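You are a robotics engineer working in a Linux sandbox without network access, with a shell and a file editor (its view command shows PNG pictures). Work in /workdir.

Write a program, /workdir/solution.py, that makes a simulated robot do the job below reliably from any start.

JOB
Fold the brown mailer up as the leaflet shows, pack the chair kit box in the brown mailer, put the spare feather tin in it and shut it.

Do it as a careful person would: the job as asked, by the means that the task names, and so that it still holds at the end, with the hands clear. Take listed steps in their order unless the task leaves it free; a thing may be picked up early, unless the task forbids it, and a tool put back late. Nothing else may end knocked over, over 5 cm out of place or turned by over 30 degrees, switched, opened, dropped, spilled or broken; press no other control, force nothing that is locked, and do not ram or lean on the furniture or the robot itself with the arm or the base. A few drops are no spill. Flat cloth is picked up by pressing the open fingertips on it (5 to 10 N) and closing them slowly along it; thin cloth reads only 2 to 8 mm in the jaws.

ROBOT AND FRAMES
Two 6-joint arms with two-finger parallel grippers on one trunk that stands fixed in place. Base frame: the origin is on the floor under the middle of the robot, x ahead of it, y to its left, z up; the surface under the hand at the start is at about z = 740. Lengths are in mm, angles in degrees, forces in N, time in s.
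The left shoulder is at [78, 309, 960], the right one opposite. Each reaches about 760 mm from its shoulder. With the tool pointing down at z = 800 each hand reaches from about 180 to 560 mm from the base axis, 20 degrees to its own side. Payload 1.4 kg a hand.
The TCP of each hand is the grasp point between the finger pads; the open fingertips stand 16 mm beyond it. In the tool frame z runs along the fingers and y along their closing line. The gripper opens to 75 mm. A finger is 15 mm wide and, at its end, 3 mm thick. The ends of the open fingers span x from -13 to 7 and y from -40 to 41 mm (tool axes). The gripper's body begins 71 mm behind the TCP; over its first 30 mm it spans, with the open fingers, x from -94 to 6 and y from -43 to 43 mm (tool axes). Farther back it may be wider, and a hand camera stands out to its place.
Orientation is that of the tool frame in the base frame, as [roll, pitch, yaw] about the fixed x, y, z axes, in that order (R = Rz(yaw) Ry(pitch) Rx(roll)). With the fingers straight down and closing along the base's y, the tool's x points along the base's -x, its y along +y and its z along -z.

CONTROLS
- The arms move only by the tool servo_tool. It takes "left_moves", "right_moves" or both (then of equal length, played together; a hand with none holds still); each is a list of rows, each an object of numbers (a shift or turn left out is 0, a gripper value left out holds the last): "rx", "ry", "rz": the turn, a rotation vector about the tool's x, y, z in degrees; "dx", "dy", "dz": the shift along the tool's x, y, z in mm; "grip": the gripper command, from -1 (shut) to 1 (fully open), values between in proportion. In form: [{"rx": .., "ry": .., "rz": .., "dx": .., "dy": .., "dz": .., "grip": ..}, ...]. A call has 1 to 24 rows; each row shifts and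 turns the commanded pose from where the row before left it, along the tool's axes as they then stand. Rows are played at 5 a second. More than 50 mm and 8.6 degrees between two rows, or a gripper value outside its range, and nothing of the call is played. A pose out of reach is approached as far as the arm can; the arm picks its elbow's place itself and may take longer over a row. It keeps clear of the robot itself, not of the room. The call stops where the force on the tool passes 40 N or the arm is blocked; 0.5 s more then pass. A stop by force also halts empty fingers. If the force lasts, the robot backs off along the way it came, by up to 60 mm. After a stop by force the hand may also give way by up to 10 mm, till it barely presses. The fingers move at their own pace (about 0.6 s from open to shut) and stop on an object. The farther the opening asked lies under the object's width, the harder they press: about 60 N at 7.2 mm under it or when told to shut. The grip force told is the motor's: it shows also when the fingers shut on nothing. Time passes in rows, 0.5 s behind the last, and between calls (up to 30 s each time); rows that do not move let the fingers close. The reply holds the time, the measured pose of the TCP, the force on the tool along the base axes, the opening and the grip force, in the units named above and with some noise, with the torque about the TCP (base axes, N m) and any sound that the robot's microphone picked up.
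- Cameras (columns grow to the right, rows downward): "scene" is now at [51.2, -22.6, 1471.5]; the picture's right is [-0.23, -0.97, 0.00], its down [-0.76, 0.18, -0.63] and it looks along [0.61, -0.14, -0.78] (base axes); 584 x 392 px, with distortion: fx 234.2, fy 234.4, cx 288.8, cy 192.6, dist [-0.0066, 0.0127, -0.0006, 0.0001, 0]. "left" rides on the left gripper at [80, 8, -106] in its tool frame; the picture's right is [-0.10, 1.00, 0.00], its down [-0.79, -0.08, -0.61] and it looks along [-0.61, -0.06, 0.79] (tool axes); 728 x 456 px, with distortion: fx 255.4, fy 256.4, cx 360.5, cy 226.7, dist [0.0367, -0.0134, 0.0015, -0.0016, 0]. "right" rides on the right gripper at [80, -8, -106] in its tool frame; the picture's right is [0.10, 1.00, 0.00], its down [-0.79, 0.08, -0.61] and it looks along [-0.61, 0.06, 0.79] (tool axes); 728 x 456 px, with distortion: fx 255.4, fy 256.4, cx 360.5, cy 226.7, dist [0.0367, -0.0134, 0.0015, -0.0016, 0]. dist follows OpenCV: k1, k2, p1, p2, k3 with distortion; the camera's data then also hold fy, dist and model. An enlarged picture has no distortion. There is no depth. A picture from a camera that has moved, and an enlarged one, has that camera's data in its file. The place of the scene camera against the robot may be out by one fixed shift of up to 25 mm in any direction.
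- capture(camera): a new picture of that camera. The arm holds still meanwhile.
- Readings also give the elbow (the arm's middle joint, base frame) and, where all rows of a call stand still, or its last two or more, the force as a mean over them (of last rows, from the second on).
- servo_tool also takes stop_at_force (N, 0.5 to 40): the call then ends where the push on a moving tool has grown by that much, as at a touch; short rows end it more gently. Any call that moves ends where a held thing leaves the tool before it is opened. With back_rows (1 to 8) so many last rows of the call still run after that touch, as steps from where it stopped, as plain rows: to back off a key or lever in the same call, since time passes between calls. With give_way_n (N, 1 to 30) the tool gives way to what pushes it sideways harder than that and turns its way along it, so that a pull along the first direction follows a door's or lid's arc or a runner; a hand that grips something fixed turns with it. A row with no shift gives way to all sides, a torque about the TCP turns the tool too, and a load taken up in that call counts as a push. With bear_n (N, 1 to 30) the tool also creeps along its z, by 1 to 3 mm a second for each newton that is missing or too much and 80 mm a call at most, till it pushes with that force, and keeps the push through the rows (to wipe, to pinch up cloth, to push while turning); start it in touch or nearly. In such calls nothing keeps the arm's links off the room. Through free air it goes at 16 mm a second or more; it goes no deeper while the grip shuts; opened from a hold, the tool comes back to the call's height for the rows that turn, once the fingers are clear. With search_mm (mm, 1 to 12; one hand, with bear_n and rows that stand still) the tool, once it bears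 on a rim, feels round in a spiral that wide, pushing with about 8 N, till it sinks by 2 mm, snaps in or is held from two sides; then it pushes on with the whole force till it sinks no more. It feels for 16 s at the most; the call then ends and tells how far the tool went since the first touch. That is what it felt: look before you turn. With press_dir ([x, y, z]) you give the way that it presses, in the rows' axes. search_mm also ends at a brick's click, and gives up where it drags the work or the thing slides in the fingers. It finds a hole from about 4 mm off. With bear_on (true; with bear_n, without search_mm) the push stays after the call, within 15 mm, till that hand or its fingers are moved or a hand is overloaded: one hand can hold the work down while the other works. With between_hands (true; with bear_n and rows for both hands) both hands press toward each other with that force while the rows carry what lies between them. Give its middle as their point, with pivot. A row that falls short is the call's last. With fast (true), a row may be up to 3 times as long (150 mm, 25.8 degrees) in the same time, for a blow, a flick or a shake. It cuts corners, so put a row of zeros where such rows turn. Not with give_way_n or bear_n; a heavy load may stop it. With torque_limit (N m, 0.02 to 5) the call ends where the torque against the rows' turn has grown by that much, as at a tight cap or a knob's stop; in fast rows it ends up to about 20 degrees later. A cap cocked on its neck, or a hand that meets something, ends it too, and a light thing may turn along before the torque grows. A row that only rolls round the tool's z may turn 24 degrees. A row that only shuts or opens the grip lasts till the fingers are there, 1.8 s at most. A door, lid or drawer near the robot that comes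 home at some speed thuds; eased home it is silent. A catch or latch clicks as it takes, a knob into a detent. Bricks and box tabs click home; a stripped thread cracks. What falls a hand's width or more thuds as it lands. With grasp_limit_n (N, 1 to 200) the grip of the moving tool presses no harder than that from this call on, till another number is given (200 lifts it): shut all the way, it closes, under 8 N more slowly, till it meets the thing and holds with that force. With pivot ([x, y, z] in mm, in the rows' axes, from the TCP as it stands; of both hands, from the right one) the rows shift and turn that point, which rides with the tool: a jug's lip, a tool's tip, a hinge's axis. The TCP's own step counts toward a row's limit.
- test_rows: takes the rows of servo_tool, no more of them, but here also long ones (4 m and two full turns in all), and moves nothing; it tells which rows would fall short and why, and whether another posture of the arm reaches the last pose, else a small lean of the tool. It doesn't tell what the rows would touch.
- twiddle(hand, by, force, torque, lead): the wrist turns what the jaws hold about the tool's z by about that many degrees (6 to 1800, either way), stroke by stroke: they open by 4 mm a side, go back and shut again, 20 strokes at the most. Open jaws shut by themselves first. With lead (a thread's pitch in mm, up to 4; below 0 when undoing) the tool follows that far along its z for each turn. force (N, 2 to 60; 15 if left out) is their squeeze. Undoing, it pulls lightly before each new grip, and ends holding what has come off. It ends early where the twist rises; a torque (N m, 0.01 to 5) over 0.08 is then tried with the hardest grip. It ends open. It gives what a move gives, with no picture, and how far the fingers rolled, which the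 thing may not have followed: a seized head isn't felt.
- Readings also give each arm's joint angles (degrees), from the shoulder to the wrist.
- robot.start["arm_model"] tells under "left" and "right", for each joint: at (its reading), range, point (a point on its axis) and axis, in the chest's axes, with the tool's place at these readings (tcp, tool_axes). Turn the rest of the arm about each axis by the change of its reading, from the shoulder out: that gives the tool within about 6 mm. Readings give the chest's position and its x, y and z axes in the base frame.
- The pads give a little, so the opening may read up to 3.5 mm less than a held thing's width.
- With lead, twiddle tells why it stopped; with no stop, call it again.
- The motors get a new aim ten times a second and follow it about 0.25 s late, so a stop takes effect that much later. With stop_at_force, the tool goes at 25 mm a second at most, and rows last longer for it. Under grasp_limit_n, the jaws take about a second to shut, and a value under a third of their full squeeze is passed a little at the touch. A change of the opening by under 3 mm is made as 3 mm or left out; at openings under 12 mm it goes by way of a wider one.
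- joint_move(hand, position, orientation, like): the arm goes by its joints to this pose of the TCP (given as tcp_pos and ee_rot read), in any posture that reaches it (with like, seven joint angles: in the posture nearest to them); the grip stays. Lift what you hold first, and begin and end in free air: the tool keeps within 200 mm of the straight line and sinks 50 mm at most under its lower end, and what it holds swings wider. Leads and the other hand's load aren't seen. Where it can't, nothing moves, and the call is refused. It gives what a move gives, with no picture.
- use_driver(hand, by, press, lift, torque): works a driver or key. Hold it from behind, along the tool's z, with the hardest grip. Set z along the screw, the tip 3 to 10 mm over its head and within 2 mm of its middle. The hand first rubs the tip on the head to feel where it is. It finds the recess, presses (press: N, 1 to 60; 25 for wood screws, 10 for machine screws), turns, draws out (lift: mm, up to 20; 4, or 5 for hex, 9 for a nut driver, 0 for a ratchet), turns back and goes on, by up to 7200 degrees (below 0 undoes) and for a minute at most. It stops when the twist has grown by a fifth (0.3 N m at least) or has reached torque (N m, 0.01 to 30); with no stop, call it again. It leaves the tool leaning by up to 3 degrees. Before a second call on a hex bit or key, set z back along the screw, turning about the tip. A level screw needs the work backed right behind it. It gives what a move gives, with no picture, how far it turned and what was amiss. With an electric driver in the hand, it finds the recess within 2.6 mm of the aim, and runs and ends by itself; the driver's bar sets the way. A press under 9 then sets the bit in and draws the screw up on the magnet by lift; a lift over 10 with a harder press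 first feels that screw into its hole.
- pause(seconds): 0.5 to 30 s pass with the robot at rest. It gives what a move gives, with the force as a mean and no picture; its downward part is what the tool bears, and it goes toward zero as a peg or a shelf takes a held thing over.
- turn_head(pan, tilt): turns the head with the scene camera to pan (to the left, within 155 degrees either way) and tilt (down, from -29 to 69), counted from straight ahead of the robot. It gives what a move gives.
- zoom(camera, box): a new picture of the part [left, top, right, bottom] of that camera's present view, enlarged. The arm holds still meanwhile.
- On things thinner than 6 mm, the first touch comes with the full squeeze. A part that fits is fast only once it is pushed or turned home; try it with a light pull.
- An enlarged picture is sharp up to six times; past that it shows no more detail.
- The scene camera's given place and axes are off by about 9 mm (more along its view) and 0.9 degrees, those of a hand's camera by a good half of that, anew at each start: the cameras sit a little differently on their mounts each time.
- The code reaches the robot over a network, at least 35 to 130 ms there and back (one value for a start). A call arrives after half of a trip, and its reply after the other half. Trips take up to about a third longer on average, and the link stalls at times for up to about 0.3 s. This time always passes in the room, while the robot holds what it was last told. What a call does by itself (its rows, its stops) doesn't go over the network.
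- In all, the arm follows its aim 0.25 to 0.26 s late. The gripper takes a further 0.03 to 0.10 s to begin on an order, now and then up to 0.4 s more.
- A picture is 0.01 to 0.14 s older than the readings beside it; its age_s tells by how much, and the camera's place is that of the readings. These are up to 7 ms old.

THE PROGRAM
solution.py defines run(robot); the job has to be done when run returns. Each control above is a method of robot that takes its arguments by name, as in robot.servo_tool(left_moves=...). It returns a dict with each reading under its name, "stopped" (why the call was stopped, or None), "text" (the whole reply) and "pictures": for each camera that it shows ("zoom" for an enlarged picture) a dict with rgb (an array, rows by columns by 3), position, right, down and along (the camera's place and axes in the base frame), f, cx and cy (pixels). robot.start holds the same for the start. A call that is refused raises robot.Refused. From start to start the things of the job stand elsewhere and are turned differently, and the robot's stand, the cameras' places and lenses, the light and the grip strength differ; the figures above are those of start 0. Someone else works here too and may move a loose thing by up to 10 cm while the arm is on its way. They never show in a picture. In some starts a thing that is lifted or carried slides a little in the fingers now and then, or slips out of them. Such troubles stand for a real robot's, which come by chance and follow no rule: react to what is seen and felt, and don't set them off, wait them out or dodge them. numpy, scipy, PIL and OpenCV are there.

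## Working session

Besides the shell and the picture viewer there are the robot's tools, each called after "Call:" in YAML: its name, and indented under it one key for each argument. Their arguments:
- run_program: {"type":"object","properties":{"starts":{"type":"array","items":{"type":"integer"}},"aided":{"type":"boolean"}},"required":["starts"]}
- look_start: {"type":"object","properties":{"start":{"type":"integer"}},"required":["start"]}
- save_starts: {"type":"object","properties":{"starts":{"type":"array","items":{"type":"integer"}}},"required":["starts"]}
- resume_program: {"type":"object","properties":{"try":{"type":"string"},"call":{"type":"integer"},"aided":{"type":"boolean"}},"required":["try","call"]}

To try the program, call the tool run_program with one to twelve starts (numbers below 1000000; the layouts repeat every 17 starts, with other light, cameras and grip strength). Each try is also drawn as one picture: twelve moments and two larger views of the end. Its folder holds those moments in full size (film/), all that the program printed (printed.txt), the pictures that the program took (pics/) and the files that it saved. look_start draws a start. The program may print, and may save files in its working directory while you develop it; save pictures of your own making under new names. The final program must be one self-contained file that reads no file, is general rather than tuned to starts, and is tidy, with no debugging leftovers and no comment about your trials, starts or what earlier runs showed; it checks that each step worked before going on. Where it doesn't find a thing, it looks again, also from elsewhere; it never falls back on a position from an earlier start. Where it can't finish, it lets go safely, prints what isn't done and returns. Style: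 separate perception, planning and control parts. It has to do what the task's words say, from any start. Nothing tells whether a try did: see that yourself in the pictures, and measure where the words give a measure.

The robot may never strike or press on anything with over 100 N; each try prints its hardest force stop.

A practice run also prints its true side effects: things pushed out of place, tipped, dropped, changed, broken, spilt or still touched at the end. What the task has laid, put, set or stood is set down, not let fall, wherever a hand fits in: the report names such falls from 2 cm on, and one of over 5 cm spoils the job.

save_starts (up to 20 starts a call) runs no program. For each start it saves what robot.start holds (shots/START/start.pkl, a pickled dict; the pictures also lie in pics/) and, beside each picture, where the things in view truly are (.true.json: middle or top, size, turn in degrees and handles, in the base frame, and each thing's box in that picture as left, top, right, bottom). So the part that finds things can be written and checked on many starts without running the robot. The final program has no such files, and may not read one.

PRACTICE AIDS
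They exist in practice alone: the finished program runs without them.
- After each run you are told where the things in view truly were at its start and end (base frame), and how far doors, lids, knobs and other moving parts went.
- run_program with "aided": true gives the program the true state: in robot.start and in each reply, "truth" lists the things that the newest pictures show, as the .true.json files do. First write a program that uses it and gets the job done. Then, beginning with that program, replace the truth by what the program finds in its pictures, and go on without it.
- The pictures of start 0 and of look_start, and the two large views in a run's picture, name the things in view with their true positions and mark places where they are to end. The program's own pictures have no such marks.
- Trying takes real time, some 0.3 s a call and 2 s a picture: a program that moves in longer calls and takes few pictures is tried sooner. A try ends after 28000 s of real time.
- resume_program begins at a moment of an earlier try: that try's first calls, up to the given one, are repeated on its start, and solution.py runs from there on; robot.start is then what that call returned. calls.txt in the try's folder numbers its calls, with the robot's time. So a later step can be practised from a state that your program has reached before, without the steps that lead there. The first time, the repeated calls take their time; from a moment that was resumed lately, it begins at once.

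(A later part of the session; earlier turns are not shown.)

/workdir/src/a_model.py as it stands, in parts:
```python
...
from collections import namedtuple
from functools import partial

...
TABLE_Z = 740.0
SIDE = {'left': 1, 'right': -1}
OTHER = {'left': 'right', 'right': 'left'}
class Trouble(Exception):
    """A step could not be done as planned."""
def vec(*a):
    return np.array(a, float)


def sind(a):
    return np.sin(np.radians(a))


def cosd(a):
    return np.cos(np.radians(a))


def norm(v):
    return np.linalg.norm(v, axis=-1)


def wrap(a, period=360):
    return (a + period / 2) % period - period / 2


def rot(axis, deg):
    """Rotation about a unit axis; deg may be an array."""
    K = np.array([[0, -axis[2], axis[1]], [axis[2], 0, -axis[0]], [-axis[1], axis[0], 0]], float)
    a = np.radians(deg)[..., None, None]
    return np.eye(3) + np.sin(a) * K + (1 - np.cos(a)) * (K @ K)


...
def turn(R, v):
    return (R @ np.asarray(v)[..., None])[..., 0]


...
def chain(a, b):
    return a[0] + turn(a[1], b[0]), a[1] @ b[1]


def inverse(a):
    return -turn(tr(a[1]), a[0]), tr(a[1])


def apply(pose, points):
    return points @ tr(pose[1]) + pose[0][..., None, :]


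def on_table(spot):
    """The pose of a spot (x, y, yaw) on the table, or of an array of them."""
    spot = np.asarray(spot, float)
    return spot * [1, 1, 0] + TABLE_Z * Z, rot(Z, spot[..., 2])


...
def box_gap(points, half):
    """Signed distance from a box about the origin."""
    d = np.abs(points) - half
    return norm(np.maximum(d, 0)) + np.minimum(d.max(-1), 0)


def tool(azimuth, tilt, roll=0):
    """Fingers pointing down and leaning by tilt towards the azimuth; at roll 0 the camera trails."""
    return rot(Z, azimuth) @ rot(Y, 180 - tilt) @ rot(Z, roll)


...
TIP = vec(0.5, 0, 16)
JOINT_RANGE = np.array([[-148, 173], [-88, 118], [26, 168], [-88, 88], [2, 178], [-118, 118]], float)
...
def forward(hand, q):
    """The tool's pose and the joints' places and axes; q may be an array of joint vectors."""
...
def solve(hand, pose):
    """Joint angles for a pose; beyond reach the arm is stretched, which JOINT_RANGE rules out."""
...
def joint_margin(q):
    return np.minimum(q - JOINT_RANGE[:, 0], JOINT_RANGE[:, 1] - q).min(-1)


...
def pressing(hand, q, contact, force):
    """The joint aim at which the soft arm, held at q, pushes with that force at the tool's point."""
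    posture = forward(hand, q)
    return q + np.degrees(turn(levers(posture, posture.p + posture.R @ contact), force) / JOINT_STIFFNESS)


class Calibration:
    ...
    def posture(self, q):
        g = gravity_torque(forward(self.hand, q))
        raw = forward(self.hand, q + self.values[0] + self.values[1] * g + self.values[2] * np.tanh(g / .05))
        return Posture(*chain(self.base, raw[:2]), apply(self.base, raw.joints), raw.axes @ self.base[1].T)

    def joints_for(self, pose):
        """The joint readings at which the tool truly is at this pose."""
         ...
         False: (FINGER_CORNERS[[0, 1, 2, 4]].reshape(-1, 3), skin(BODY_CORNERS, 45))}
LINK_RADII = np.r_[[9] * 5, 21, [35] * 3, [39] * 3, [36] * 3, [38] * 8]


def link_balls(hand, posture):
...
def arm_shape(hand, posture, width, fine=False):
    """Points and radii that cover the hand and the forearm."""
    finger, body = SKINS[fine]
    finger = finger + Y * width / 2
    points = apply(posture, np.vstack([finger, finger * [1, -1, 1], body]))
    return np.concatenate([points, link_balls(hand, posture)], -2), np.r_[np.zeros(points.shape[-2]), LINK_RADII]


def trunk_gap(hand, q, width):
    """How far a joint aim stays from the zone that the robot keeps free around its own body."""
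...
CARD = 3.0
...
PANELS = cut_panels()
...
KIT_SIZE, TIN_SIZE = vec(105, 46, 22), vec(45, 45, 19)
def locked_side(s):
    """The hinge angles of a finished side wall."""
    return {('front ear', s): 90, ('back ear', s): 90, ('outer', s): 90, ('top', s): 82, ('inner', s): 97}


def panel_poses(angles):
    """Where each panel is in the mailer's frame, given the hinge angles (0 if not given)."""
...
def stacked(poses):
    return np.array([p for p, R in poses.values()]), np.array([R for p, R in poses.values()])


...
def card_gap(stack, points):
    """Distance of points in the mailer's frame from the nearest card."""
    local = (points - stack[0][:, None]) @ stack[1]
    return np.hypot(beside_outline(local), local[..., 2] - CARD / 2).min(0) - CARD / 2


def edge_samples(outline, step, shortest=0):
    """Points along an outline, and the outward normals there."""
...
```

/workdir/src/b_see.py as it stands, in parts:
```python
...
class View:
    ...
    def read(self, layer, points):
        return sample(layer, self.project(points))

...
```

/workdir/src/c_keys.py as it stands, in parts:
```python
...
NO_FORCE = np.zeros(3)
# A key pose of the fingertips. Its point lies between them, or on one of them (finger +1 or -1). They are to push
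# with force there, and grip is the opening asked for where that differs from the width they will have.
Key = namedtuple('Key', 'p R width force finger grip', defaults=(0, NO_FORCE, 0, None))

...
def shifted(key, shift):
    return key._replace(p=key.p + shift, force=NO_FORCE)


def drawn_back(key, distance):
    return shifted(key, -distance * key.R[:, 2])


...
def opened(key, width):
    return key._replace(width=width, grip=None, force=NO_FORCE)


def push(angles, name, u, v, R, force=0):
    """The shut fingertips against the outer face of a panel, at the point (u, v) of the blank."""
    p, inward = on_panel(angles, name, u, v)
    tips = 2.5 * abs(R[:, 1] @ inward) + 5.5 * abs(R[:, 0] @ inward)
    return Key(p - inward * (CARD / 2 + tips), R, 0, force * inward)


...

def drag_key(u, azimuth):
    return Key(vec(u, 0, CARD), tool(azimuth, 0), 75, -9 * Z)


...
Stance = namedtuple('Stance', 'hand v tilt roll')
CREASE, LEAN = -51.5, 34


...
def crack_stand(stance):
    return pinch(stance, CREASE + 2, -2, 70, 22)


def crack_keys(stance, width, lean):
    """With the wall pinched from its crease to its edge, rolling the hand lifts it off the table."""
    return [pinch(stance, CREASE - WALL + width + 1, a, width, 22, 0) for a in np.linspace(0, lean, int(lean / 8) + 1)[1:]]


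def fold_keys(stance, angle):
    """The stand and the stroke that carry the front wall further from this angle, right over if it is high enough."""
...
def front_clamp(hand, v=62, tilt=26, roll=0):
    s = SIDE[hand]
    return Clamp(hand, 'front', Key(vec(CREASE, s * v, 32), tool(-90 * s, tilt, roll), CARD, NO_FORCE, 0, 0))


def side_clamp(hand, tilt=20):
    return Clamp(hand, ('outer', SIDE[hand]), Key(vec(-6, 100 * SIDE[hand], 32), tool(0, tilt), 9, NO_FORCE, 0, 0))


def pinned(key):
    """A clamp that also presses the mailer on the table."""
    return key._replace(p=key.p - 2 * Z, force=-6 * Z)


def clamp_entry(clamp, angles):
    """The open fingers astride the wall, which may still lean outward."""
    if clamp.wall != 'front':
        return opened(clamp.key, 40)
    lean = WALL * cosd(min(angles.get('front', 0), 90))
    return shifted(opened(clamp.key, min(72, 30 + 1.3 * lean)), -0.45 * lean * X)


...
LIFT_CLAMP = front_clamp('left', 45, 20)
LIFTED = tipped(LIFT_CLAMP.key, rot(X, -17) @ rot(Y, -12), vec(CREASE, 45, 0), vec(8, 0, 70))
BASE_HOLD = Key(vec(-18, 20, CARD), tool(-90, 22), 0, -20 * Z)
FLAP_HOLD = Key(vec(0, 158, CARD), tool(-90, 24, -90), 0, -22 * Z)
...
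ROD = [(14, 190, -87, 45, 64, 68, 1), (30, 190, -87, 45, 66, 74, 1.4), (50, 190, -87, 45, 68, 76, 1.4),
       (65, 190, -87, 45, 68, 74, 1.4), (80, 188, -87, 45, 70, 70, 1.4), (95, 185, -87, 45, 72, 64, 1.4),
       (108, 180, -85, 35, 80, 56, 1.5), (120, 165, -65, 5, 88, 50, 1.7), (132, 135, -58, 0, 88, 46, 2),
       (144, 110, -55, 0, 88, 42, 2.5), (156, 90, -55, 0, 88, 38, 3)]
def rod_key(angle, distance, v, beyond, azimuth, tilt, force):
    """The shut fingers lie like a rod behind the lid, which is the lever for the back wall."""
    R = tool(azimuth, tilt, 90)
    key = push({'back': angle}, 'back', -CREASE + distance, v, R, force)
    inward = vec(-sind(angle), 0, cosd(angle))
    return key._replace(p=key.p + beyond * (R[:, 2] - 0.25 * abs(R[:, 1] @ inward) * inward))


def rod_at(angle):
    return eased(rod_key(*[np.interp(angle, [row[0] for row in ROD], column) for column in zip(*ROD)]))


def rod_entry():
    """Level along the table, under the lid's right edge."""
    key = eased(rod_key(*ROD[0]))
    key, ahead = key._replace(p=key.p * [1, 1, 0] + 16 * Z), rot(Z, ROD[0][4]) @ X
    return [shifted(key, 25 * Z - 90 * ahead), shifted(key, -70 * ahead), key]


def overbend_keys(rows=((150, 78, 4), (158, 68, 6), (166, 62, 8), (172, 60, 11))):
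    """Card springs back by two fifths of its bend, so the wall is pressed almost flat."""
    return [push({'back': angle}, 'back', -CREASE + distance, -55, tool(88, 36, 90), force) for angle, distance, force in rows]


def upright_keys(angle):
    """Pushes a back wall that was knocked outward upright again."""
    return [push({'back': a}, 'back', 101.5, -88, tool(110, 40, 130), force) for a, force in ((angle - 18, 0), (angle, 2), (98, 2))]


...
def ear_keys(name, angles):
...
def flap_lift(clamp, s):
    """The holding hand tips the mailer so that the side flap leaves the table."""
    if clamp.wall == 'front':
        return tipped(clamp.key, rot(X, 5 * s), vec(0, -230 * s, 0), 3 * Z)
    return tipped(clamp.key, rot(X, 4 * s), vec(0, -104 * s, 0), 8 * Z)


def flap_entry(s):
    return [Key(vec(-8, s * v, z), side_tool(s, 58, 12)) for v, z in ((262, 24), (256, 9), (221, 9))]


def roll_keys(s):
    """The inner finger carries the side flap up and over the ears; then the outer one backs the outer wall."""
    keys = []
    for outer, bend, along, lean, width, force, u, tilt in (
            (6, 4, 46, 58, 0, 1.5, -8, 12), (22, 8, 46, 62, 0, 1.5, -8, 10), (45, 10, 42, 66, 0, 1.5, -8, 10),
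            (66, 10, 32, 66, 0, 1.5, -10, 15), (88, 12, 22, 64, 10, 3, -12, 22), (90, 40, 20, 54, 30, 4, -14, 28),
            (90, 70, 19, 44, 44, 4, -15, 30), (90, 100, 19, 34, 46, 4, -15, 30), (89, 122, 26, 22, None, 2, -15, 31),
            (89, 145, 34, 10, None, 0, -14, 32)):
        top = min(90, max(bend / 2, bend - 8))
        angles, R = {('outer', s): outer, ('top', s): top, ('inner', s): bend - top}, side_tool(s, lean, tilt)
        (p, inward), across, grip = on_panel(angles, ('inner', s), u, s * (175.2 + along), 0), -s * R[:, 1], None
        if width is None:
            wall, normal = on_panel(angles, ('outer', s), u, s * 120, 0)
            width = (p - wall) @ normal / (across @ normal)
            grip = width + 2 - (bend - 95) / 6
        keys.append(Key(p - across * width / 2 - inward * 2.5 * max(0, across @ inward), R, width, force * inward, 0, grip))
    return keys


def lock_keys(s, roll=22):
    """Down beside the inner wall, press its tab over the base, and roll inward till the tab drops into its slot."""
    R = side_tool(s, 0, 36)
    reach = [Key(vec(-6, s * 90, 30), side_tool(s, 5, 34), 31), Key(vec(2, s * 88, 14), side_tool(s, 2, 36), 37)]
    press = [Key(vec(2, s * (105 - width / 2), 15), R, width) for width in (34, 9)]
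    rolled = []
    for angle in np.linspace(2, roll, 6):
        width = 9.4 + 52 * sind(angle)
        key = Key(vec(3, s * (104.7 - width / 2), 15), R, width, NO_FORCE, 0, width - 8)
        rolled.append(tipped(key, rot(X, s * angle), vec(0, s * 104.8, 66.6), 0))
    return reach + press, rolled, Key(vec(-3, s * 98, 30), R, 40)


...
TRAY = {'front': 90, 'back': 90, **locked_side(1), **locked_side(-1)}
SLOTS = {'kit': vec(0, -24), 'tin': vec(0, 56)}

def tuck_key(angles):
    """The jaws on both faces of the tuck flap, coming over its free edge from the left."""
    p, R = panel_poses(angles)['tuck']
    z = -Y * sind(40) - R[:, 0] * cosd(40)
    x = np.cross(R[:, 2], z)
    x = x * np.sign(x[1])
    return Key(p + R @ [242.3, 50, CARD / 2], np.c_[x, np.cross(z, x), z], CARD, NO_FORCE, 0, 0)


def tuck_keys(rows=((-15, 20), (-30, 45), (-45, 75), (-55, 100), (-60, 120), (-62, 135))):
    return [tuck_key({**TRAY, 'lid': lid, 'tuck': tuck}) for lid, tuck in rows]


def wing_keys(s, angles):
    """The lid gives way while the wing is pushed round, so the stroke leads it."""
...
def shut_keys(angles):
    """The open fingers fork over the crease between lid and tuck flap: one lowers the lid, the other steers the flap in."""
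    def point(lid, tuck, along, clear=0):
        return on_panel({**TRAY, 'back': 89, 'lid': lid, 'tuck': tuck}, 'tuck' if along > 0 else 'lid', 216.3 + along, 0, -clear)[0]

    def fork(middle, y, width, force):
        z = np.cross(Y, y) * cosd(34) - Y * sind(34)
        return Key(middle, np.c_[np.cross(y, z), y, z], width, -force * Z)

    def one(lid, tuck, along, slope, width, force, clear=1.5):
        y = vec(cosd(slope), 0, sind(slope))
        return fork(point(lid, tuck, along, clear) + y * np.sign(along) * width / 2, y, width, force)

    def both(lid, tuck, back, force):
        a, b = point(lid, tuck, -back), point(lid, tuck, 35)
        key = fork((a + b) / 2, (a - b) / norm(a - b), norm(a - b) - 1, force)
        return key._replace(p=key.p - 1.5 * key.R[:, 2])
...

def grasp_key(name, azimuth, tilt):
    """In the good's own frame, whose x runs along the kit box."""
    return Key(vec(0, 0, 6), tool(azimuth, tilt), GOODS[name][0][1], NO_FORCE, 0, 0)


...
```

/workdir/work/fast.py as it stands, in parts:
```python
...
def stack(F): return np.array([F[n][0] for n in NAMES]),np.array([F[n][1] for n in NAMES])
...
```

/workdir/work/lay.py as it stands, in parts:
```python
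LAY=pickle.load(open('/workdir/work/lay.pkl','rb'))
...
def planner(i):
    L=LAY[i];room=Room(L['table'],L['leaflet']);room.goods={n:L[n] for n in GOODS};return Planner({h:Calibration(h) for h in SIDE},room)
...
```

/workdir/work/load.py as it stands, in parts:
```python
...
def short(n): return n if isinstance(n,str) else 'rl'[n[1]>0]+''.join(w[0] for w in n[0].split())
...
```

```bash
cd /workdir/src; python3 - <<'E'
p='c_keys.py';s=open(p).read()
s=s.replace('''# with force there, and grip is the opening asked for where that differs from the width they will have.
Key = namedtuple('Key', 'p R width force finger grip', defaults=(0, NO_FORCE, 0, None))''','''# with force there; grip is the opening asked for, if not their width; card holds the hinge angles at that moment.
Key = namedtuple('Key', 'p R width force finger grip card', defaults=(0, NO_FORCE, 0, None, {}))''')
s=s.replace("return Key(p - inward * (CARD / 2 + tips), R, 0, force * inward)","return Key(p - inward * (CARD / 2 + tips), R, 0, force * inward, card=angles)")
s=s.replace("np.c_[x, np.cross(z, x), z], CARD, NO_FORCE, 0, 0)","np.c_[x, np.cross(z, x), z], CARD, grip=0, card=angles)")
s=s.replace("tool(-90 * s, tilt, roll), CARD, NO_FORCE, 0, 0))","tool(-90 * s, tilt, roll), CARD, grip=0))").replace("tool(0, tilt), 9, NO_FORCE, 0, 0))","tool(0, tilt), 9, grip=0))")
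s=s.replace("R, width, force * inward, 0, grip))","R, width, force * inward, grip=grip))").replace("R, width, NO_FORCE, 0, width - 8)","R, width, grip=width - 8)")
s=s.replace('''    def fork(middle, y, width, force):
        z = np.cross(Y, y) * cosd(34) - Y * sind(34)
        return Key(middle, np.c_[np.cross(y, z), y, z], width, -force * Z)
''','''    def fork(lid, tuck, middle, y, width, force):
        z = np.cross(Y, y) * cosd(34) - Y * sind(34)
        return Key(middle, np.c_[np.cross(y, z), y, z], width, -force * Z, card={'lid': lid, 'tuck': tuck})
''').replace("return fork(point(lid","return fork(lid, tuck, point(lid").replace("key = fork((a + b)","key = fork(lid, tuck, (a + b)")
s=s[:s.index("\n\ndef grasp_key")]+'''

def grasp_key(point, azimuth, tilt):
    """The jaws round a good whose underside's middle is at the point; the kit box lies along the azimuth."""
    return Key(point + 6 * Z, tool(azimuth, tilt), KIT_SIZE[1], grip=0)
'''
s=s.replace("SLOTS = {'kit': vec(0, -24), 'tin': vec(0, 56)}","SLOTS = {'kit': vec(0, -24, CARD), 'tin': vec(0, 56, CARD)}")
s=s.replace('''def drag_key(u, azimuth):
    return Key(vec(u, 0, CARD), tool(azimuth, 0), 75, -9 * Z)
''','''DRAG_KEYS = [Key(vec(u, 0, CARD), tool(azimuth, 0), 75, -8 * Z) for u in (0, 85, 165) for azimuth in (0, 45, -45)]
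''')
s=s.replace('''CREASE, LEAN = -51.5, 34
''','''STANCES = [Stance(hand, v, tilt, roll) for hand in SIDE for v in (-60, -35, 35, 60) for tilt in (0, 10, -10, 20) for roll in (0, 180)]
CREASE, LEAN = -51.5, 34
''')
s=s.replace('''def pinned(key):''','''FRONT_CLAMPS = [front_clamp(hand, v, tilt, roll) for tilt in (26, 5) for roll in (0, 180) for hand in SIDE for v in (62, -45)]


def pinned(key):''')
s+='''

# ---------------------------------------------------------------- the stages of the job

# What a stage needs room for: the keys of the working hand, those that the other hand holds the mailer with, and
# the mailer's shape; and the spot on the table that suits both arms best where nothing is in the way.
Stage = namedtuple('Stage', 'hand keys holds shape best clamp', defaults=(None, None))


def front_wall_stage(stance):
    stand, stroke = fold_keys(stance, 45)
    return Stage(stance.hand, [crack_stand(stance), crack_keys(stance, 62, LEAN)[-1], stand, *stroke[1:3],
                               shifted(opened(stroke[2], 75), 40 * Z)], [], {})


def lay_out_stages():
    shape, stages = {'front': 90, 'back': 88}, {}
    rod = [rod_key(*row) for row in ROD]
    stages['back'] = Stage('right', rod_entry() + rod + overbend_keys() + [drawn_back(rod_at(72), 90)],
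                           [LIFTED, BASE_HOLD, FLAP_HOLD], {'front': 75}, vec(342, -140, 0), LIFT_CLAMP)

    def held(name, clamp, keys, best, holds=()):
        stages[name] = Stage(OTHER[clamp.hand], keys, [*holds, pinned(clamp.key)], shape, best, clamp)
    for s, clamp in ((-1, front_clamp('left')), (1, side_clamp('right', 34))):
        for name in (('front ear', s), ('back ear', s)):
            stroke = ear_keys(name, {**shape, ('back ear', s): -29})
            held(name, clamp, [drawn_back(stroke[0], 30)] + stroke, vec(372, -135, 2))
        reach, rolled, off = lock_keys(s)
        held(('inner', s), clamp, flap_entry(s) + roll_keys(s) + reach + [rolled[-1], drawn_back(off, 70)]
             + (upright_keys(80) if s < 0 else []), vec(372, -135, 2), [flap_lift(clamp, s)])
        shape = {**shape, **locked_side(s)}
    held('tuck', side_clamp('right', 34), [drawn_back(tuck_key(TRAY), 60)] + tuck_keys(), vec(372, -135, 2))
    shape = {**shape, 'lid': -24, 'tuck': 70}
    stages['pack'] = Stage('left', [grasp_key(slot + z * Z, -90, 15) for slot in SLOTS.values() for z in (0, 60)], [], shape, vec(360, -84, 17))
    for s, clamp in ((1, side_clamp('right')), (-1, front_clamp('left', 50))):
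        stroke = wing_keys(s, shape)
        held(('wing', s), clamp, [shifted(stroke[0], s * 38 * Y)] + stroke, vec(352, -68, 17))
    shape = {**shape, ('wing', 1): 100, ('wing', -1): 100}
    stroke = shut_keys(shape)
    stages['lid'] = Stage('left', [shifted(stroke[0], 35 * Z)] + stroke, [], shape, vec(342, -54, 17))
    return stages


STAGES = lay_out_stages()
'''
open(p,'w').write(s)
E
cat > c_plan.py <<'E'

# ======================================================================================
# Planning: where the work fits, and the ways through free air
# ======================================================================================

WORLD = np.zeros(3), np.eye(3)
AMPLE = 10


class Room:
    """The table and the things on and around it that the hands and the mailer must keep off."""

    def __init__(self, table, leaflet):
        self.table, self.leaflet, self.goods = table, leaflet, {}

    def gap(self, points, goods=()):
        """Distance from the leaflet with its stand, the wall behind the table, the clutter to its right, and these goods."""
        x, y, z = np.moveaxis(apply(inverse(on_table(self.leaflet)), points), -1, 0)
        beyond = np.stack([z * sind(30) - x * cosd(30), x - 215, np.abs(y) - 212, z - 260], -1)
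        gaps = [norm(np.maximum(beyond, 0)) + np.minimum(beyond.max(-1), 0), self.table[0] + TABLE_SIZE[0] - points[..., 0],
                np.maximum(points[..., 1] - self.table[1] + 70, z - 15)]
        return np.min(gaps + [self.good_gap(name, points) for name in goods], 0)

    def good_gap(self, name, points):
        size = GOODS[name][0]
        return box_gap(apply(inverse(on_table(self.goods[name])), points) - Z * size[2] / 2, size / 2)

    def inside(self, points):
        """How far points lie inside the table's edges."""
        return -box_gap(points[..., :2] - self.table - TABLE_SIZE / 2, TABLE_SIZE / 2)


CARD_RIMS = {name: np.vstack([edge_samples(panel.outline, 30, 30)[0].reshape(-1, 3), np.pad(panel.outline, ((0, 0), (0, 1)))])
             for name, panel in PANELS.items()}


def card_points(angles):
    return np.vstack([apply(pose, CARD_RIMS[name]) for name, pose in panel_poses(angles).items()])


def joint_aim(calibration, key, place):
    """The joint readings at a key, and the aim beyond them at which the soft arm gives the key's force."""
    p, R = chain(place, key[:2])
    contact = TIP + Y * key.finger * (key.width / 2 + 1)
    q = calibration.joints_for((p - R @ contact, R))
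    return q, pressing(calibration.hand, q, contact, turn(place[1], key.force))


def mesh(*axes):
    return np.stack(np.meshgrid(*axes, indexing='ij'), -1).reshape(-1, len(axes)).astype(float)


def apart(a, b):
    """How far spots are from each other, a degree counting as three millimetres."""
    return norm((a - b) * [1, 1, 3])


def least(checks, count, floor=-12):
    """The least of several margins for each of count cases; hopeless cases are not examined further."""
    margin = np.full(count, float(AMPLE))
    for check in checks[::3] + checks[1::3] + checks[2::3]:
        alive = np.flatnonzero(margin > floor)
        if len(alive):
            margin[alive] = np.minimum(margin[alive], check(alive))
    return margin


class Planner:
    """Judges places and ways by their margin: the least of the gaps (mm) and of the joints' reserves (degrees)."""

    def __init__(self, calibrations, room):
        self.calibrations, self.room = calibrations, room

    def key_margin(self, hand, key, shape, spots, goods=(), beside=None):
        """The margin of one key with the mailer at each spot, while the other hand is at the key beside."""
        place, calibration = on_table(spots), self.calibrations[hand]
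        q, aim = joint_aim(calibration, key, place)
        points, radii = arm_shape(hand, calibration.posture(q), key.width)
        arm = points[:, -ARM_BALLS:]
        card = card_gap(stacked(panel_poses({**shape, **key.card})), apply(inverse(place), arm).reshape(-1, 3))
        margins = [joint_margin(q), joint_margin(aim) + 2, trunk_gap(hand, aim, key.width) - 4,
                   (self.room.gap(points, goods) - radii).min(-1) - 12,
                   (np.minimum(card.reshape(len(spots), -1), arm[..., 2] - TABLE_Z) - radii[-ARM_BALLS:]).min(-1) + 2]
        if key.force[2] < -7 and key.p[2] < 10:
            margins.append(self.room.inside(chain(place, key[:2])[0]) - 6)
        if beside:
            other = self.calibrations[OTHER[hand]]
            others, sizes = arm_shape(OTHER[hand], other.posture(joint_aim(other, beside, place)[0]), beside.width)
            margins += [(norm(a[:, -ARM_BALLS:, None] - b[:, None, ::2]) - radii[-ARM_BALLS:, None] - sizes[::2]).min((1, 2)) - 15
                        for a, b in ((points, others), (others, points))]
        return np.min(margins, 0)

    def card_margin(self, shape, spots, goods=()):
        place = on_table(spots)
        return np.minimum(self.room.gap(apply(place, card_points(shape)), goods).min(-1) - 8, self.room.inside(place[0]) - 25)

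    def margin(self, stage, spots, goods=()):
        spots = np.atleast_2d(spots)
        work = [(OTHER[stage.hand], key, None) for key in stage.holds]
        work += [(stage.hand, key, stage.holds[-1] if stage.holds and i % 3 == 1 else None) for i, key in enumerate(stage.keys)]
        return least([lambda i: self.card_margin(stage.shape, spots[i], goods)]
                     + [lambda i, job=job: self.key_margin(*job[:2], stage.shape, spots[i], goods, job[2]) for job in work], len(spots))

    def spot_for(self, stage, now):
        """Where the mailer should stand for a stage; it stays if it is nearly as well off where it is."""
        def merit(spots):
            return self.margin(stage, spots) - apart(spots, stage.best) / 45
        best = stage.best
        if self.margin(stage, best)[0] < AMPLE - 2:
            for spots in (mesh(range(-70, 71, 14), range(-270, 141, 22), range(-21, 29, 7)), mesh(range(-9, 10, 3), range(-15, 16, 5), range(-4, 5, 2))):
                best = best + spots[merit(best + spots).argmax()]
        here, there = self.margin(stage, [now, best])
        return now if apart(now, best) < 32 and here > min(there, 8) - 3 else best

    def front_wall_place(self, now):
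        """A stance for the front wall, and where the flat blank has to be dragged for it."""
        for spots in (now[None], now + mesh(range(-140, 141, 14), range(-140, 141, 20), [0])):
            best = -np.inf, None, None, None
            for stance in STANCES if len(spots) == 1 else [s for s in STANCES if abs(s.v) > 50]:
                margin = self.margin(front_wall_stage(stance), spots)
                merit = margin - apart(spots, now) / 40 - abs(stance.tilt) / 8
                if merit.max() > best[0]:
                    best = merit.max(), stance, spots[merit.argmax()], margin[merit.argmax()]
            if best[3] > 4:
                break
        return best[1:3]

    def leg_margin(self, hand, keys, shape, starts, ends, goods=()):
        """The margin of moving the mailer straight between spots with a hand at these keys."""
        starts, ends = np.broadcast_arrays(np.atleast_2d(starts), ends)
        allowance = np.maximum(6 - self.card_margin(shape, starts, goods), 0)
        checks = []
        for t in np.linspace(0, 1, 7):
            spots = starts + (ends - starts) * t
            checks.append(lambda i, spots=spots, t=t: self.card_margin(shape, spots[i], goods) + allowance[i] * (1 - t) + 2)
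            checks += [lambda i, spots=spots, key=key: self.key_margin(hand, key, shape, spots[i], goods) for key in keys]
        return least(checks, len(starts), -4)

    def carries(self, clamps, shape, start, goal):
        """One or two legs (clamp, end spot) that take the mailer to the goal; the clamps come in order of preference."""
        def rate(starts, ends):
            margins = np.array([np.minimum(self.leg_margin(c.hand, [c.key, shifted(clamp_entry(c, shape), 50 * Z)], shape, starts, ends), 5)
                                - i / 20 for i, c in enumerate(clamps)])
            return margins.max(0), margins.argmax(0)
        (margin,), (choice,) = rate(start, goal)
        if margin > 1:
            return [(clamps[choice], goal)]
        vias = (start + goal) / 2 + mesh(range(-60, 61, 30), range(-100, 101, 40), np.array([-0.5, -0.25, 0, 0.25, 0.5]) * (goal - start)[2])
        (first, a), (second, b) = rate(start, vias), rate(vias, goal)
        i = np.argmax(np.minimum(first, second) - (apart(vias, start) + apart(vias, goal)) / 200)
        if max(margin, min(first[i], second[i])) < -3:
            raise Trouble('no way was found to move the mailer')
        return [(clamps[a[i]], vias[i]), (clamps[b[i]], goal)] if min(first[i], second[i]) > margin else [(clamps[choice], goal)]

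    def viewpoints(self, hand, mount, spot, random):
        """Joint angles of many postures from which a hand's camera sees the flat blank, well clear of everything."""
        n = 6000
        R = rot(Z, random.uniform(-180, 180, n)) @ rot(Y, 180 - random.uniform(0, 68, n)) @ rot(Z, random.uniform(-180, 180, n))
        along = turn(R, mount[1][:, 2])
        target = apply(on_table(spot), random.uniform([-10, -90, 0], [120, 90, 0], (n, 3)))
        p = target - along * random.uniform(230, 380, (n, 1)) - R @ mount[0]
        q = self.calibrations[hand].joints_for((p, R))
        q = q[(along[:, 2] < -0.6) & (joint_margin(q) > 10) & (q[:, 2] < 150) & (p[:, 0] > 240) & (p[:, 2] < 1000)]
        points, radii = arm_shape(hand, self.calibrations[hand].posture(q), 75)
        clear = (np.minimum(self.room.gap(points) - 60, points[..., 2] - TABLE_Z - 85) - radii).min(-1)
        return q[(clear > 0) & (trunk_gap(hand, q, 75) > 20) & ((points[..., 1] * SIDE[hand] - radii).min(-1) > -420)]


class Space:
    """Free air as it is at one moment for one hand, between the room, the mailer and the other arm."""

    def __init__(self, planner, hand, spot, angles, other_arm, goods):
        self.hand, self.calibration, self.room, self.goods = hand, planner.calibrations[hand], planner.room, goods
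        self.to_mailer, self.card, rim = inverse(on_table(spot)), stacked(panel_poses(angles)), card_points(angles)
        self.extent = rim.min(0) - 70, rim.max(0) + 70
        points, radii = other_arm
        self.other_hand, self.other_balls = cKDTree(points[radii == 0]), (points[radii > 0], radii[radii > 0])

    def clearance(self, q, width):
        points, radii = arm_shape(self.hand, self.calibration.posture(q), width, True)
        local = apply(self.to_mailer, points)
        gaps = np.minimum(self.room.gap(points) - 10, local[..., 2])
        near = ((local > self.extent[0]) & (local < self.extent[1])).all(-1)
        gaps[near] = np.minimum(gaps[near], card_gap(self.card, local[near]))
        for name in self.goods:
            gaps = np.minimum(gaps, self.room.good_gap(name, points))
        some = (radii > 0) | (np.arange(len(radii)) % 4 == 0)
        other = np.minimum(self.other_hand.query(points[:, some], distance_upper_bound=110)[0],
                           (norm(points[:, some, None] - self.other_balls[0]) - self.other_balls[1]).min(-1))
        return np.min([(gaps - radii).min(-1), (other - radii[some]).min(-1) - 18, trunk_gap(self.hand, q, width) + 4], 0)

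    def route(self, start, goal, width, random, need=16):
        """Joint angles to pass, in straight lines, from start to goal."""
        ends = np.array([start, goal])
        at_ends = self.clearance(ends, width)

        def free(a, b):
            samples = random.permutation(np.linspace(a, b, int(np.abs(a - b).max() / 2.5) + 3)[1:-1])
            for q in np.split(samples, [4, 14]):
                needs = np.minimum((at_ends - 2 + 0.3 * np.abs(q[:, None] - ends).max(-1)).min(-1), need)
                if len(q) and (self.clearance(q, width) < needs).any():
                    return False
            return True
        if free(start, goal):
            return [goal]
        p, R = forward(self.hand, ends)[:2]
        vias = [q for lift in (60 * Z, -70 * R[:, :, 2], 140 * Z) for q in solve(self.hand, (p + lift, R))]
        vias += [start + (goal - start) * random.random() + random.normal(size=6) * (5 + i / 14) for i in range(600)]
        reached = [], []
        for via in vias:
            via = np.clip(via, JOINT_RANGE[:, 0] + 3, JOINT_RANGE[:, 1] - 3)
            if self.clearance(via[None], width)[0] < need:
                continue
            links = [free(end, via) for end in ends]
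            if all(links):
                return [via, goal]
            for side in np.flatnonzero(links):
                reached[side].append(via)
                for partner in sorted(reached[1 - side], key=lambda q: norm(q - via))[:5]:
                    if free(via, partner):
                        return ([partner, via] if side else [via, partner]) + [goal]
        raise Trouble(f'no free way was found for the {self.hand} hand')

    def carry(self, name, ends):
        """The keys (in the world) that grasp a good and take it, low over the table, along the best of these ends.

        An end is a list of points for the good and its azimuth at them, or None where any will do.
        """
        spot, options = self.room.goods[name], []
        start = on_table(spot)[0]
        for tilt, azimuth, (points, final) in product((15, 0, 28), spot[2] + np.arange(0, 360, 180 if name == 'kit' else 30), ends):
            for spin in (0, 40, -40) if final is None else wrap(final - azimuth) + np.array([0, 360, -360]):
                if abs(spin) < 270:
                    low = [grasp_key(start + 30 * Z + (points[0] - start - 30 * Z) * t, azimuth + spin * t, tilt) for t in np.linspace(0, 1, 8)]
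                    keys = [grasp_key(start, azimuth, tilt)] + low + [grasp_key(point, azimuth + spin, tilt) for point in points[1:]]
                    options.append((keys, abs(spin) / 90 + norm(points[0] - start) / 150 + (tilt > 20) * 2))
        poses = [np.array([[key[i] for key in [shifted(keys[0], 70 * Z)] + keys] for keys, cost in options]) for i in (0, 1)]
        q = self.calibration.joints_for((poses[0] - poses[1] @ TIP, poses[1]))
        merit = np.minimum(joint_margin(q).min(-1), 16) - [cost for keys, cost in options]
        best = -np.inf, None
        for i in np.argsort(-merit)[:60]:
            if merit[i] > best[0]:
                gaps = np.r_[self.clearance(q[i, :2], 75), self.clearance(q[i, 2:], 56)] + 10 * (poses[0][i, :, 2] < TABLE_Z + 20)
                best = max(best, (min(merit[i], gaps.min() - options[i][1]), i))
        if best[0] < -4:
            raise Trouble(f'no way was found to carry the {name}')
        return options[best[1]][0]
E
sed -i 's/^from functools import partial/from itertools import product/' a_model.py
python3 - <<'E'
p='/workdir/src/a_model.py';s=open(p).read()
s=s.replace("[36] * 3, [38] * 8]\n","[36] * 3, [38] * 8]\nARM_BALLS = 17\n");open(p,'w').write(s)
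E
cd ../work; cat > t.py <<'E'
exec(open('load.py').read());exec(open('lay.py').read())
for i in eval(sys.argv[1]):
    P=planner(i);t=time.time();stance,s=P.front_wall_place(LAY[i]['blank']);o=['%d %s -> %s %s m%.0f %.0fs'%(i,LAY[i]['blank'],s,tuple(stance),P.margin(front_wall_stage(stance),s)[0],time.time()-t)]
    for n,st in STAGES.items():
        t=time.time();g=P.spot_for(st,s);m=P.margin(st,g)[0];txt='%s m%.0f'%(short(n),m)
        if apart(g,s)>0:
            cl=([st.clamp] if st.clamp else [])+([side_clamp('right')] if ('inner',-1) in st.shape else [])+FRONT_CLAMPS
            try: legs=P.carries(cl,st.shape,s,g);txt+=' '+'+'.join('c%d%s'%([id(k) for k in cl].index(id(c)),e.round()) for c,e in legs)
            except Trouble: txt+=' NOWAY %s'%g
        txt+=''.join(' !'+k for k in GOODS if P.margin(st,g,[k])[0]<min(m,3))
        if time.time()-t>3: txt+=' %.0fs'%(time.time()-t)
        o.append(txt);s=g
    print(re.sub(r'\.(?=[ \]])','',re.sub(' +',' ',' | '.join(o))),flush=True)
E
(timeout 550 python3 t.py "range(0,17,2)" > o1.txt 2>&1 &  timeout 550 python3 t.py "range(1,17,2)" > o2.txt 2>&1; wait); cat o1.txt o2.txt
```

```text
0 [ 408 -193 -10] -> [ 408 -193 -10] ('right', -60, 0, 180) m10 1s | back m10 c0[ 342 -140 0] !tin | rfe m7 !tin | rbe m10 !tin | ri m4 c0[ 372 -136 2] !tin | lfe m10 !tin | lbe m10 !tin | li m10 !tin | tuck m10 | pack m10 c0[360 -90 27] | lw m9 c0[352 -68 17] | rw m10 | lid m10
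2 [ 306 -139 -9] -> [ 348 -159 -9] ('right', 60, 0, 0) m10 1s | back m10 | rfe m10 c0[ 372 -135 2] | rbe m10 c0[ 361 -131 -3] | ri m4 | lfe m10 c0[ 372 -135 2] | lbe m10 c0[ 355 -148 21] | li m10 c0[ 372 -135 2] !kit | tuck m10 | pack m10 c0[360 -90 27] | lw m9 c0[352 -68 17] | rw m10 | lid m10
4 [ 349 -184 -22] -> [ 349 -184 -22] ('right', 35, 0, 0) m10 0s | back m10 c0[ 342 -140 0] !kit | rfe m7 !kit | rbe m10 !kit | ri m4 c0[ 372 -136 2] !kit | lfe m10 !kit | lbe m10 c0[ 350 -136 16] !kit | li m10 c0[ 372 -135 2] !kit | tuck m10 | pack m10 c0[360 -90 27] !kit | lw m9 c0[352 -68 17] !kit | rw m10 !kit | lid m10 !kit
6 [ 439 -318 -22] -> [ 439 -318 -22] ('right', -35, 20, 180) m10 1s | back m10 c3[ 339 -146 -5] !tin | rfe m10 c0[ 372 -135 2] | rbe m10 c0[ 361 -131 -3] | ri m4 | lfe m10 c0[ 372 -135 2] | lbe m10 c0[ 367 -136 4] !tin | li m7 !kit | tuck m10 | pack m10 c0[360 -90 27] | lw m9 c0[352 -68 17] | rw m10 | lid m10
8 [ 416 -217 32] -> [ 416 -217 32] ('right', -35, -10, 0) m10 1s | back m10 c1[ 342 -140 0] !tin | rfe m7 !tin | rbe m10 !tin | ri m4 c0[ 372 -136 2] !tin | lfe m10 !tin | lbe m10 c0[ 367 -136 4] !tin | li m7 !tin | tuck m10 | pack m10 c0[360 -90 27] | lw m9 c0[352 -68 17] | rw m10 | lid m10
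10 [ 395 -289 14] -> [ 395 -289 14] ('right', 35, 0, 0) m10 1s | back m10 c4[ 342 -140 0] !tin | rfe m7 !tin | rbe m10 !tin | ri m4 c0[ 372 -136 2] !tin | lfe m10 !kit !tin | lbe m10 c0[ 367 -136 4] !kit !tin | li m7 !tin | tuck m10 | pack m10 c0[360 -90 27] | lw m9 c0[352 -68 17] | rw m10 | lid m10
12 [ 329 -244 -1] -> [ 343 -264 -1] ('right', 60, -10, 0) m9 2s | back m10 c1[ 323 -197 -7] !tin | rfe m10 c0[ 372 -135 2] !tin | rbe m10 c0[ 347 -136 -5] !tin | ri m4 c0[ 339 -136 5] !tin | lfe m10 c0[ 352 -136 7] !tin | lbe m10 c0[ 325 -339 11] | li m10 c0[ 372 -135 2] !tin | tuck m10 | pack m10 c0[360 -90 27] | lw m9 c0[352 -68 17] !tin | rw m10 !tin | lid m10 !tin
14 [326 -97 -5] -> [326 -97 -5] ('right', 60, 0, 0) m8 0s | back m10 c0[ 342 -140 0] | rfe m7 | rbe m10 | ri m4 c0[ 383 -126 -1] | lfe m10 c0[ 372 -135 2] | lbe m10 c0[ 352 -153 21] | li m10 c0[ 372 -135 2] | tuck m10 | pack m10 c0[360 -90 27] | lw m9 c0[352 -68 17] | rw m10 | lid m10
16 [ 348 -336 44] -> [ 348 -336 44] ('right', -60, 0, 180) m10 0s | back m10 c7[ 342 -168 -7] !tin | rfe m10 c0[ 372 -135 2] !kit !tin | rbe m10 c0[ 361 -131 -3] !kit !tin | ri m4 !kit !tin | lfe m10 c0[ 372 -135 2] !kit !tin | lbe m10 c0[ 358 -136 14] !kit !tin | li m10 c0[ 372 -135 2] !kit !tin | tuck m10 | pack m10 c0[360 -90 27] !tin | lw m9 c0[352 -68 17] !tin | rw m10 !tin | lid m10 !tin
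1 [ 457 -191 -66] -> [ 457 -191 -66] ('right', -60, 0, 0) m10 0s | back m10 c3[ 430 -226 -50]+c3[ 342 -140 0] 3s | rfe m7 | rbe m10 | ri m4 c0[ 372 -136 2] !tin | lfe m10 !tin | lbe m10 c0[ 366 -136 7] !tin | li m10 c0[ 372 -135 2] !tin | tuck m10 | pack m10 c0[360 -90 27] | lw m9 c0[352 -68 17] | rw m10 | lid m10
3 [ 274 -166 5] -> [ 372 -166 5] ('right', -60, 0, 0) m10 1s | back m10 c0[ 342 -140 0] | rfe m7 | rbe m10 | ri m4 c0[ 372 -119 2] | lfe m10 c0[ 367 -136 4] | lbe m10 c0[ 336 -197 18] | li m10 c0[ 372 -135 2] | tuck m10 | pack m10 c0[360 -90 27] | lw m9 c0[352 -68 17] | rw m10 | lid m10
5 [333 -86 -14] -> [333 -86 -14] ('right', 35, 0, 0) m10 0s | back m10 c0[ 342 -140 0] | rfe m7 | rbe m10 | ri m4 c0[ 383 -126 -1] | lfe m10 c0[ 372 -135 2] | lbe m10 c0[ 347 -141 16] | li m10 c0[ 372 -135 2] !kit | tuck m10 | pack m10 c0[360 -90 27] | lw m9 c0[352 -68 17] | rw m10 | lid m10
7 [408 -96 1] -> [408 -96 1] ('right', -60, 10, 180) m9 1s | back m10 c0[ 342 -140 0] | rfe m7 | rbe m10 | ri m4 c0[ 383 -126 -1] | lfe m10 c0[ 372 -135 2] | lbe m10 c0[ 367 -136 4] | li m7 | tuck m10 | pack m10 c0[360 -90 27] | lw m9 c0[352 -68 17] | rw m10 | lid m10
9 [ 445 -173 -7] -> [ 445 -173 -7] ('right', -35, 20, 180) m10 1s | back m10 c0[ 342 -140 0] !tin | rfe m7 !tin | rbe m10 !tin | ri m4 c0[ 372 -136 2] !tin | lfe m10 !kit !tin | lbe m10 c0[ 369 -136 7] !kit !tin | li m10 c0[ 372 -135 2] !kit !tin | tuck m10 | pack m10 c0[360 -90 27] !tin | lw m9 c0[352 -68 17] !tin | rw m10 !tin | lid m10 !tin
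11 [ 262 -310 3] -> [ 318 -410 3] ('right', -60, 0, 180) m10 2s | back m10 c7[ 317 -202 -7] !tin | rfe m10 c0[ 372 -135 2] !tin | rbe m10 c0[ 347 -136 -5] !tin | ri m4 c0[ 339 -136 5] !tin | lfe m10 c0[ 358 -141 9] !tin | lbe m10 c0[ 313 -346 9] | li m10 c0[ 372 -135 2] !kit !tin | tuck m10 !tin | pack m10 c0[360 -90 27] !tin | lw m9 c0[352 -68 17] | rw m10 | lid m10
13 [ 357 -107 48] -> [ 315 -127 48] ('right', -60, 0, 180) m10 2s | back m10 c2[ 342 -140 0] | rfe m7 | rbe m10 | ri m4 c0[ 372 -119 2] | lfe m8 | lbe m10 c0[ 366 -136 14] | li m10 c0[ 372 -135 2] !kit !tin | tuck m10 | pack m10 c0[360 -90 27] | lw m9 c0[352 -68 17] | rw m10 | lid m10
15 [ 264 -251 23] -> [ 320 -251 23] ('right', -60, 0, 180) m10 1s | back m10 c1[ 317 -197 -5] | rfe m10 c0[ 367 -136 2] | rbe m10 c0[ 347 -136 -5] | ri m4 c0[ 339 -136 5] | lfe m10 c0[ 366 -151 14] | lbe m10 c0[ 339 -324 13] | li m10 c0[ 377 -136 7] !kit | tuck m10 | pack m10 c0[360 -90 27] | lw m9 c0[352 -68 17] | rw m10 | lid m10
```

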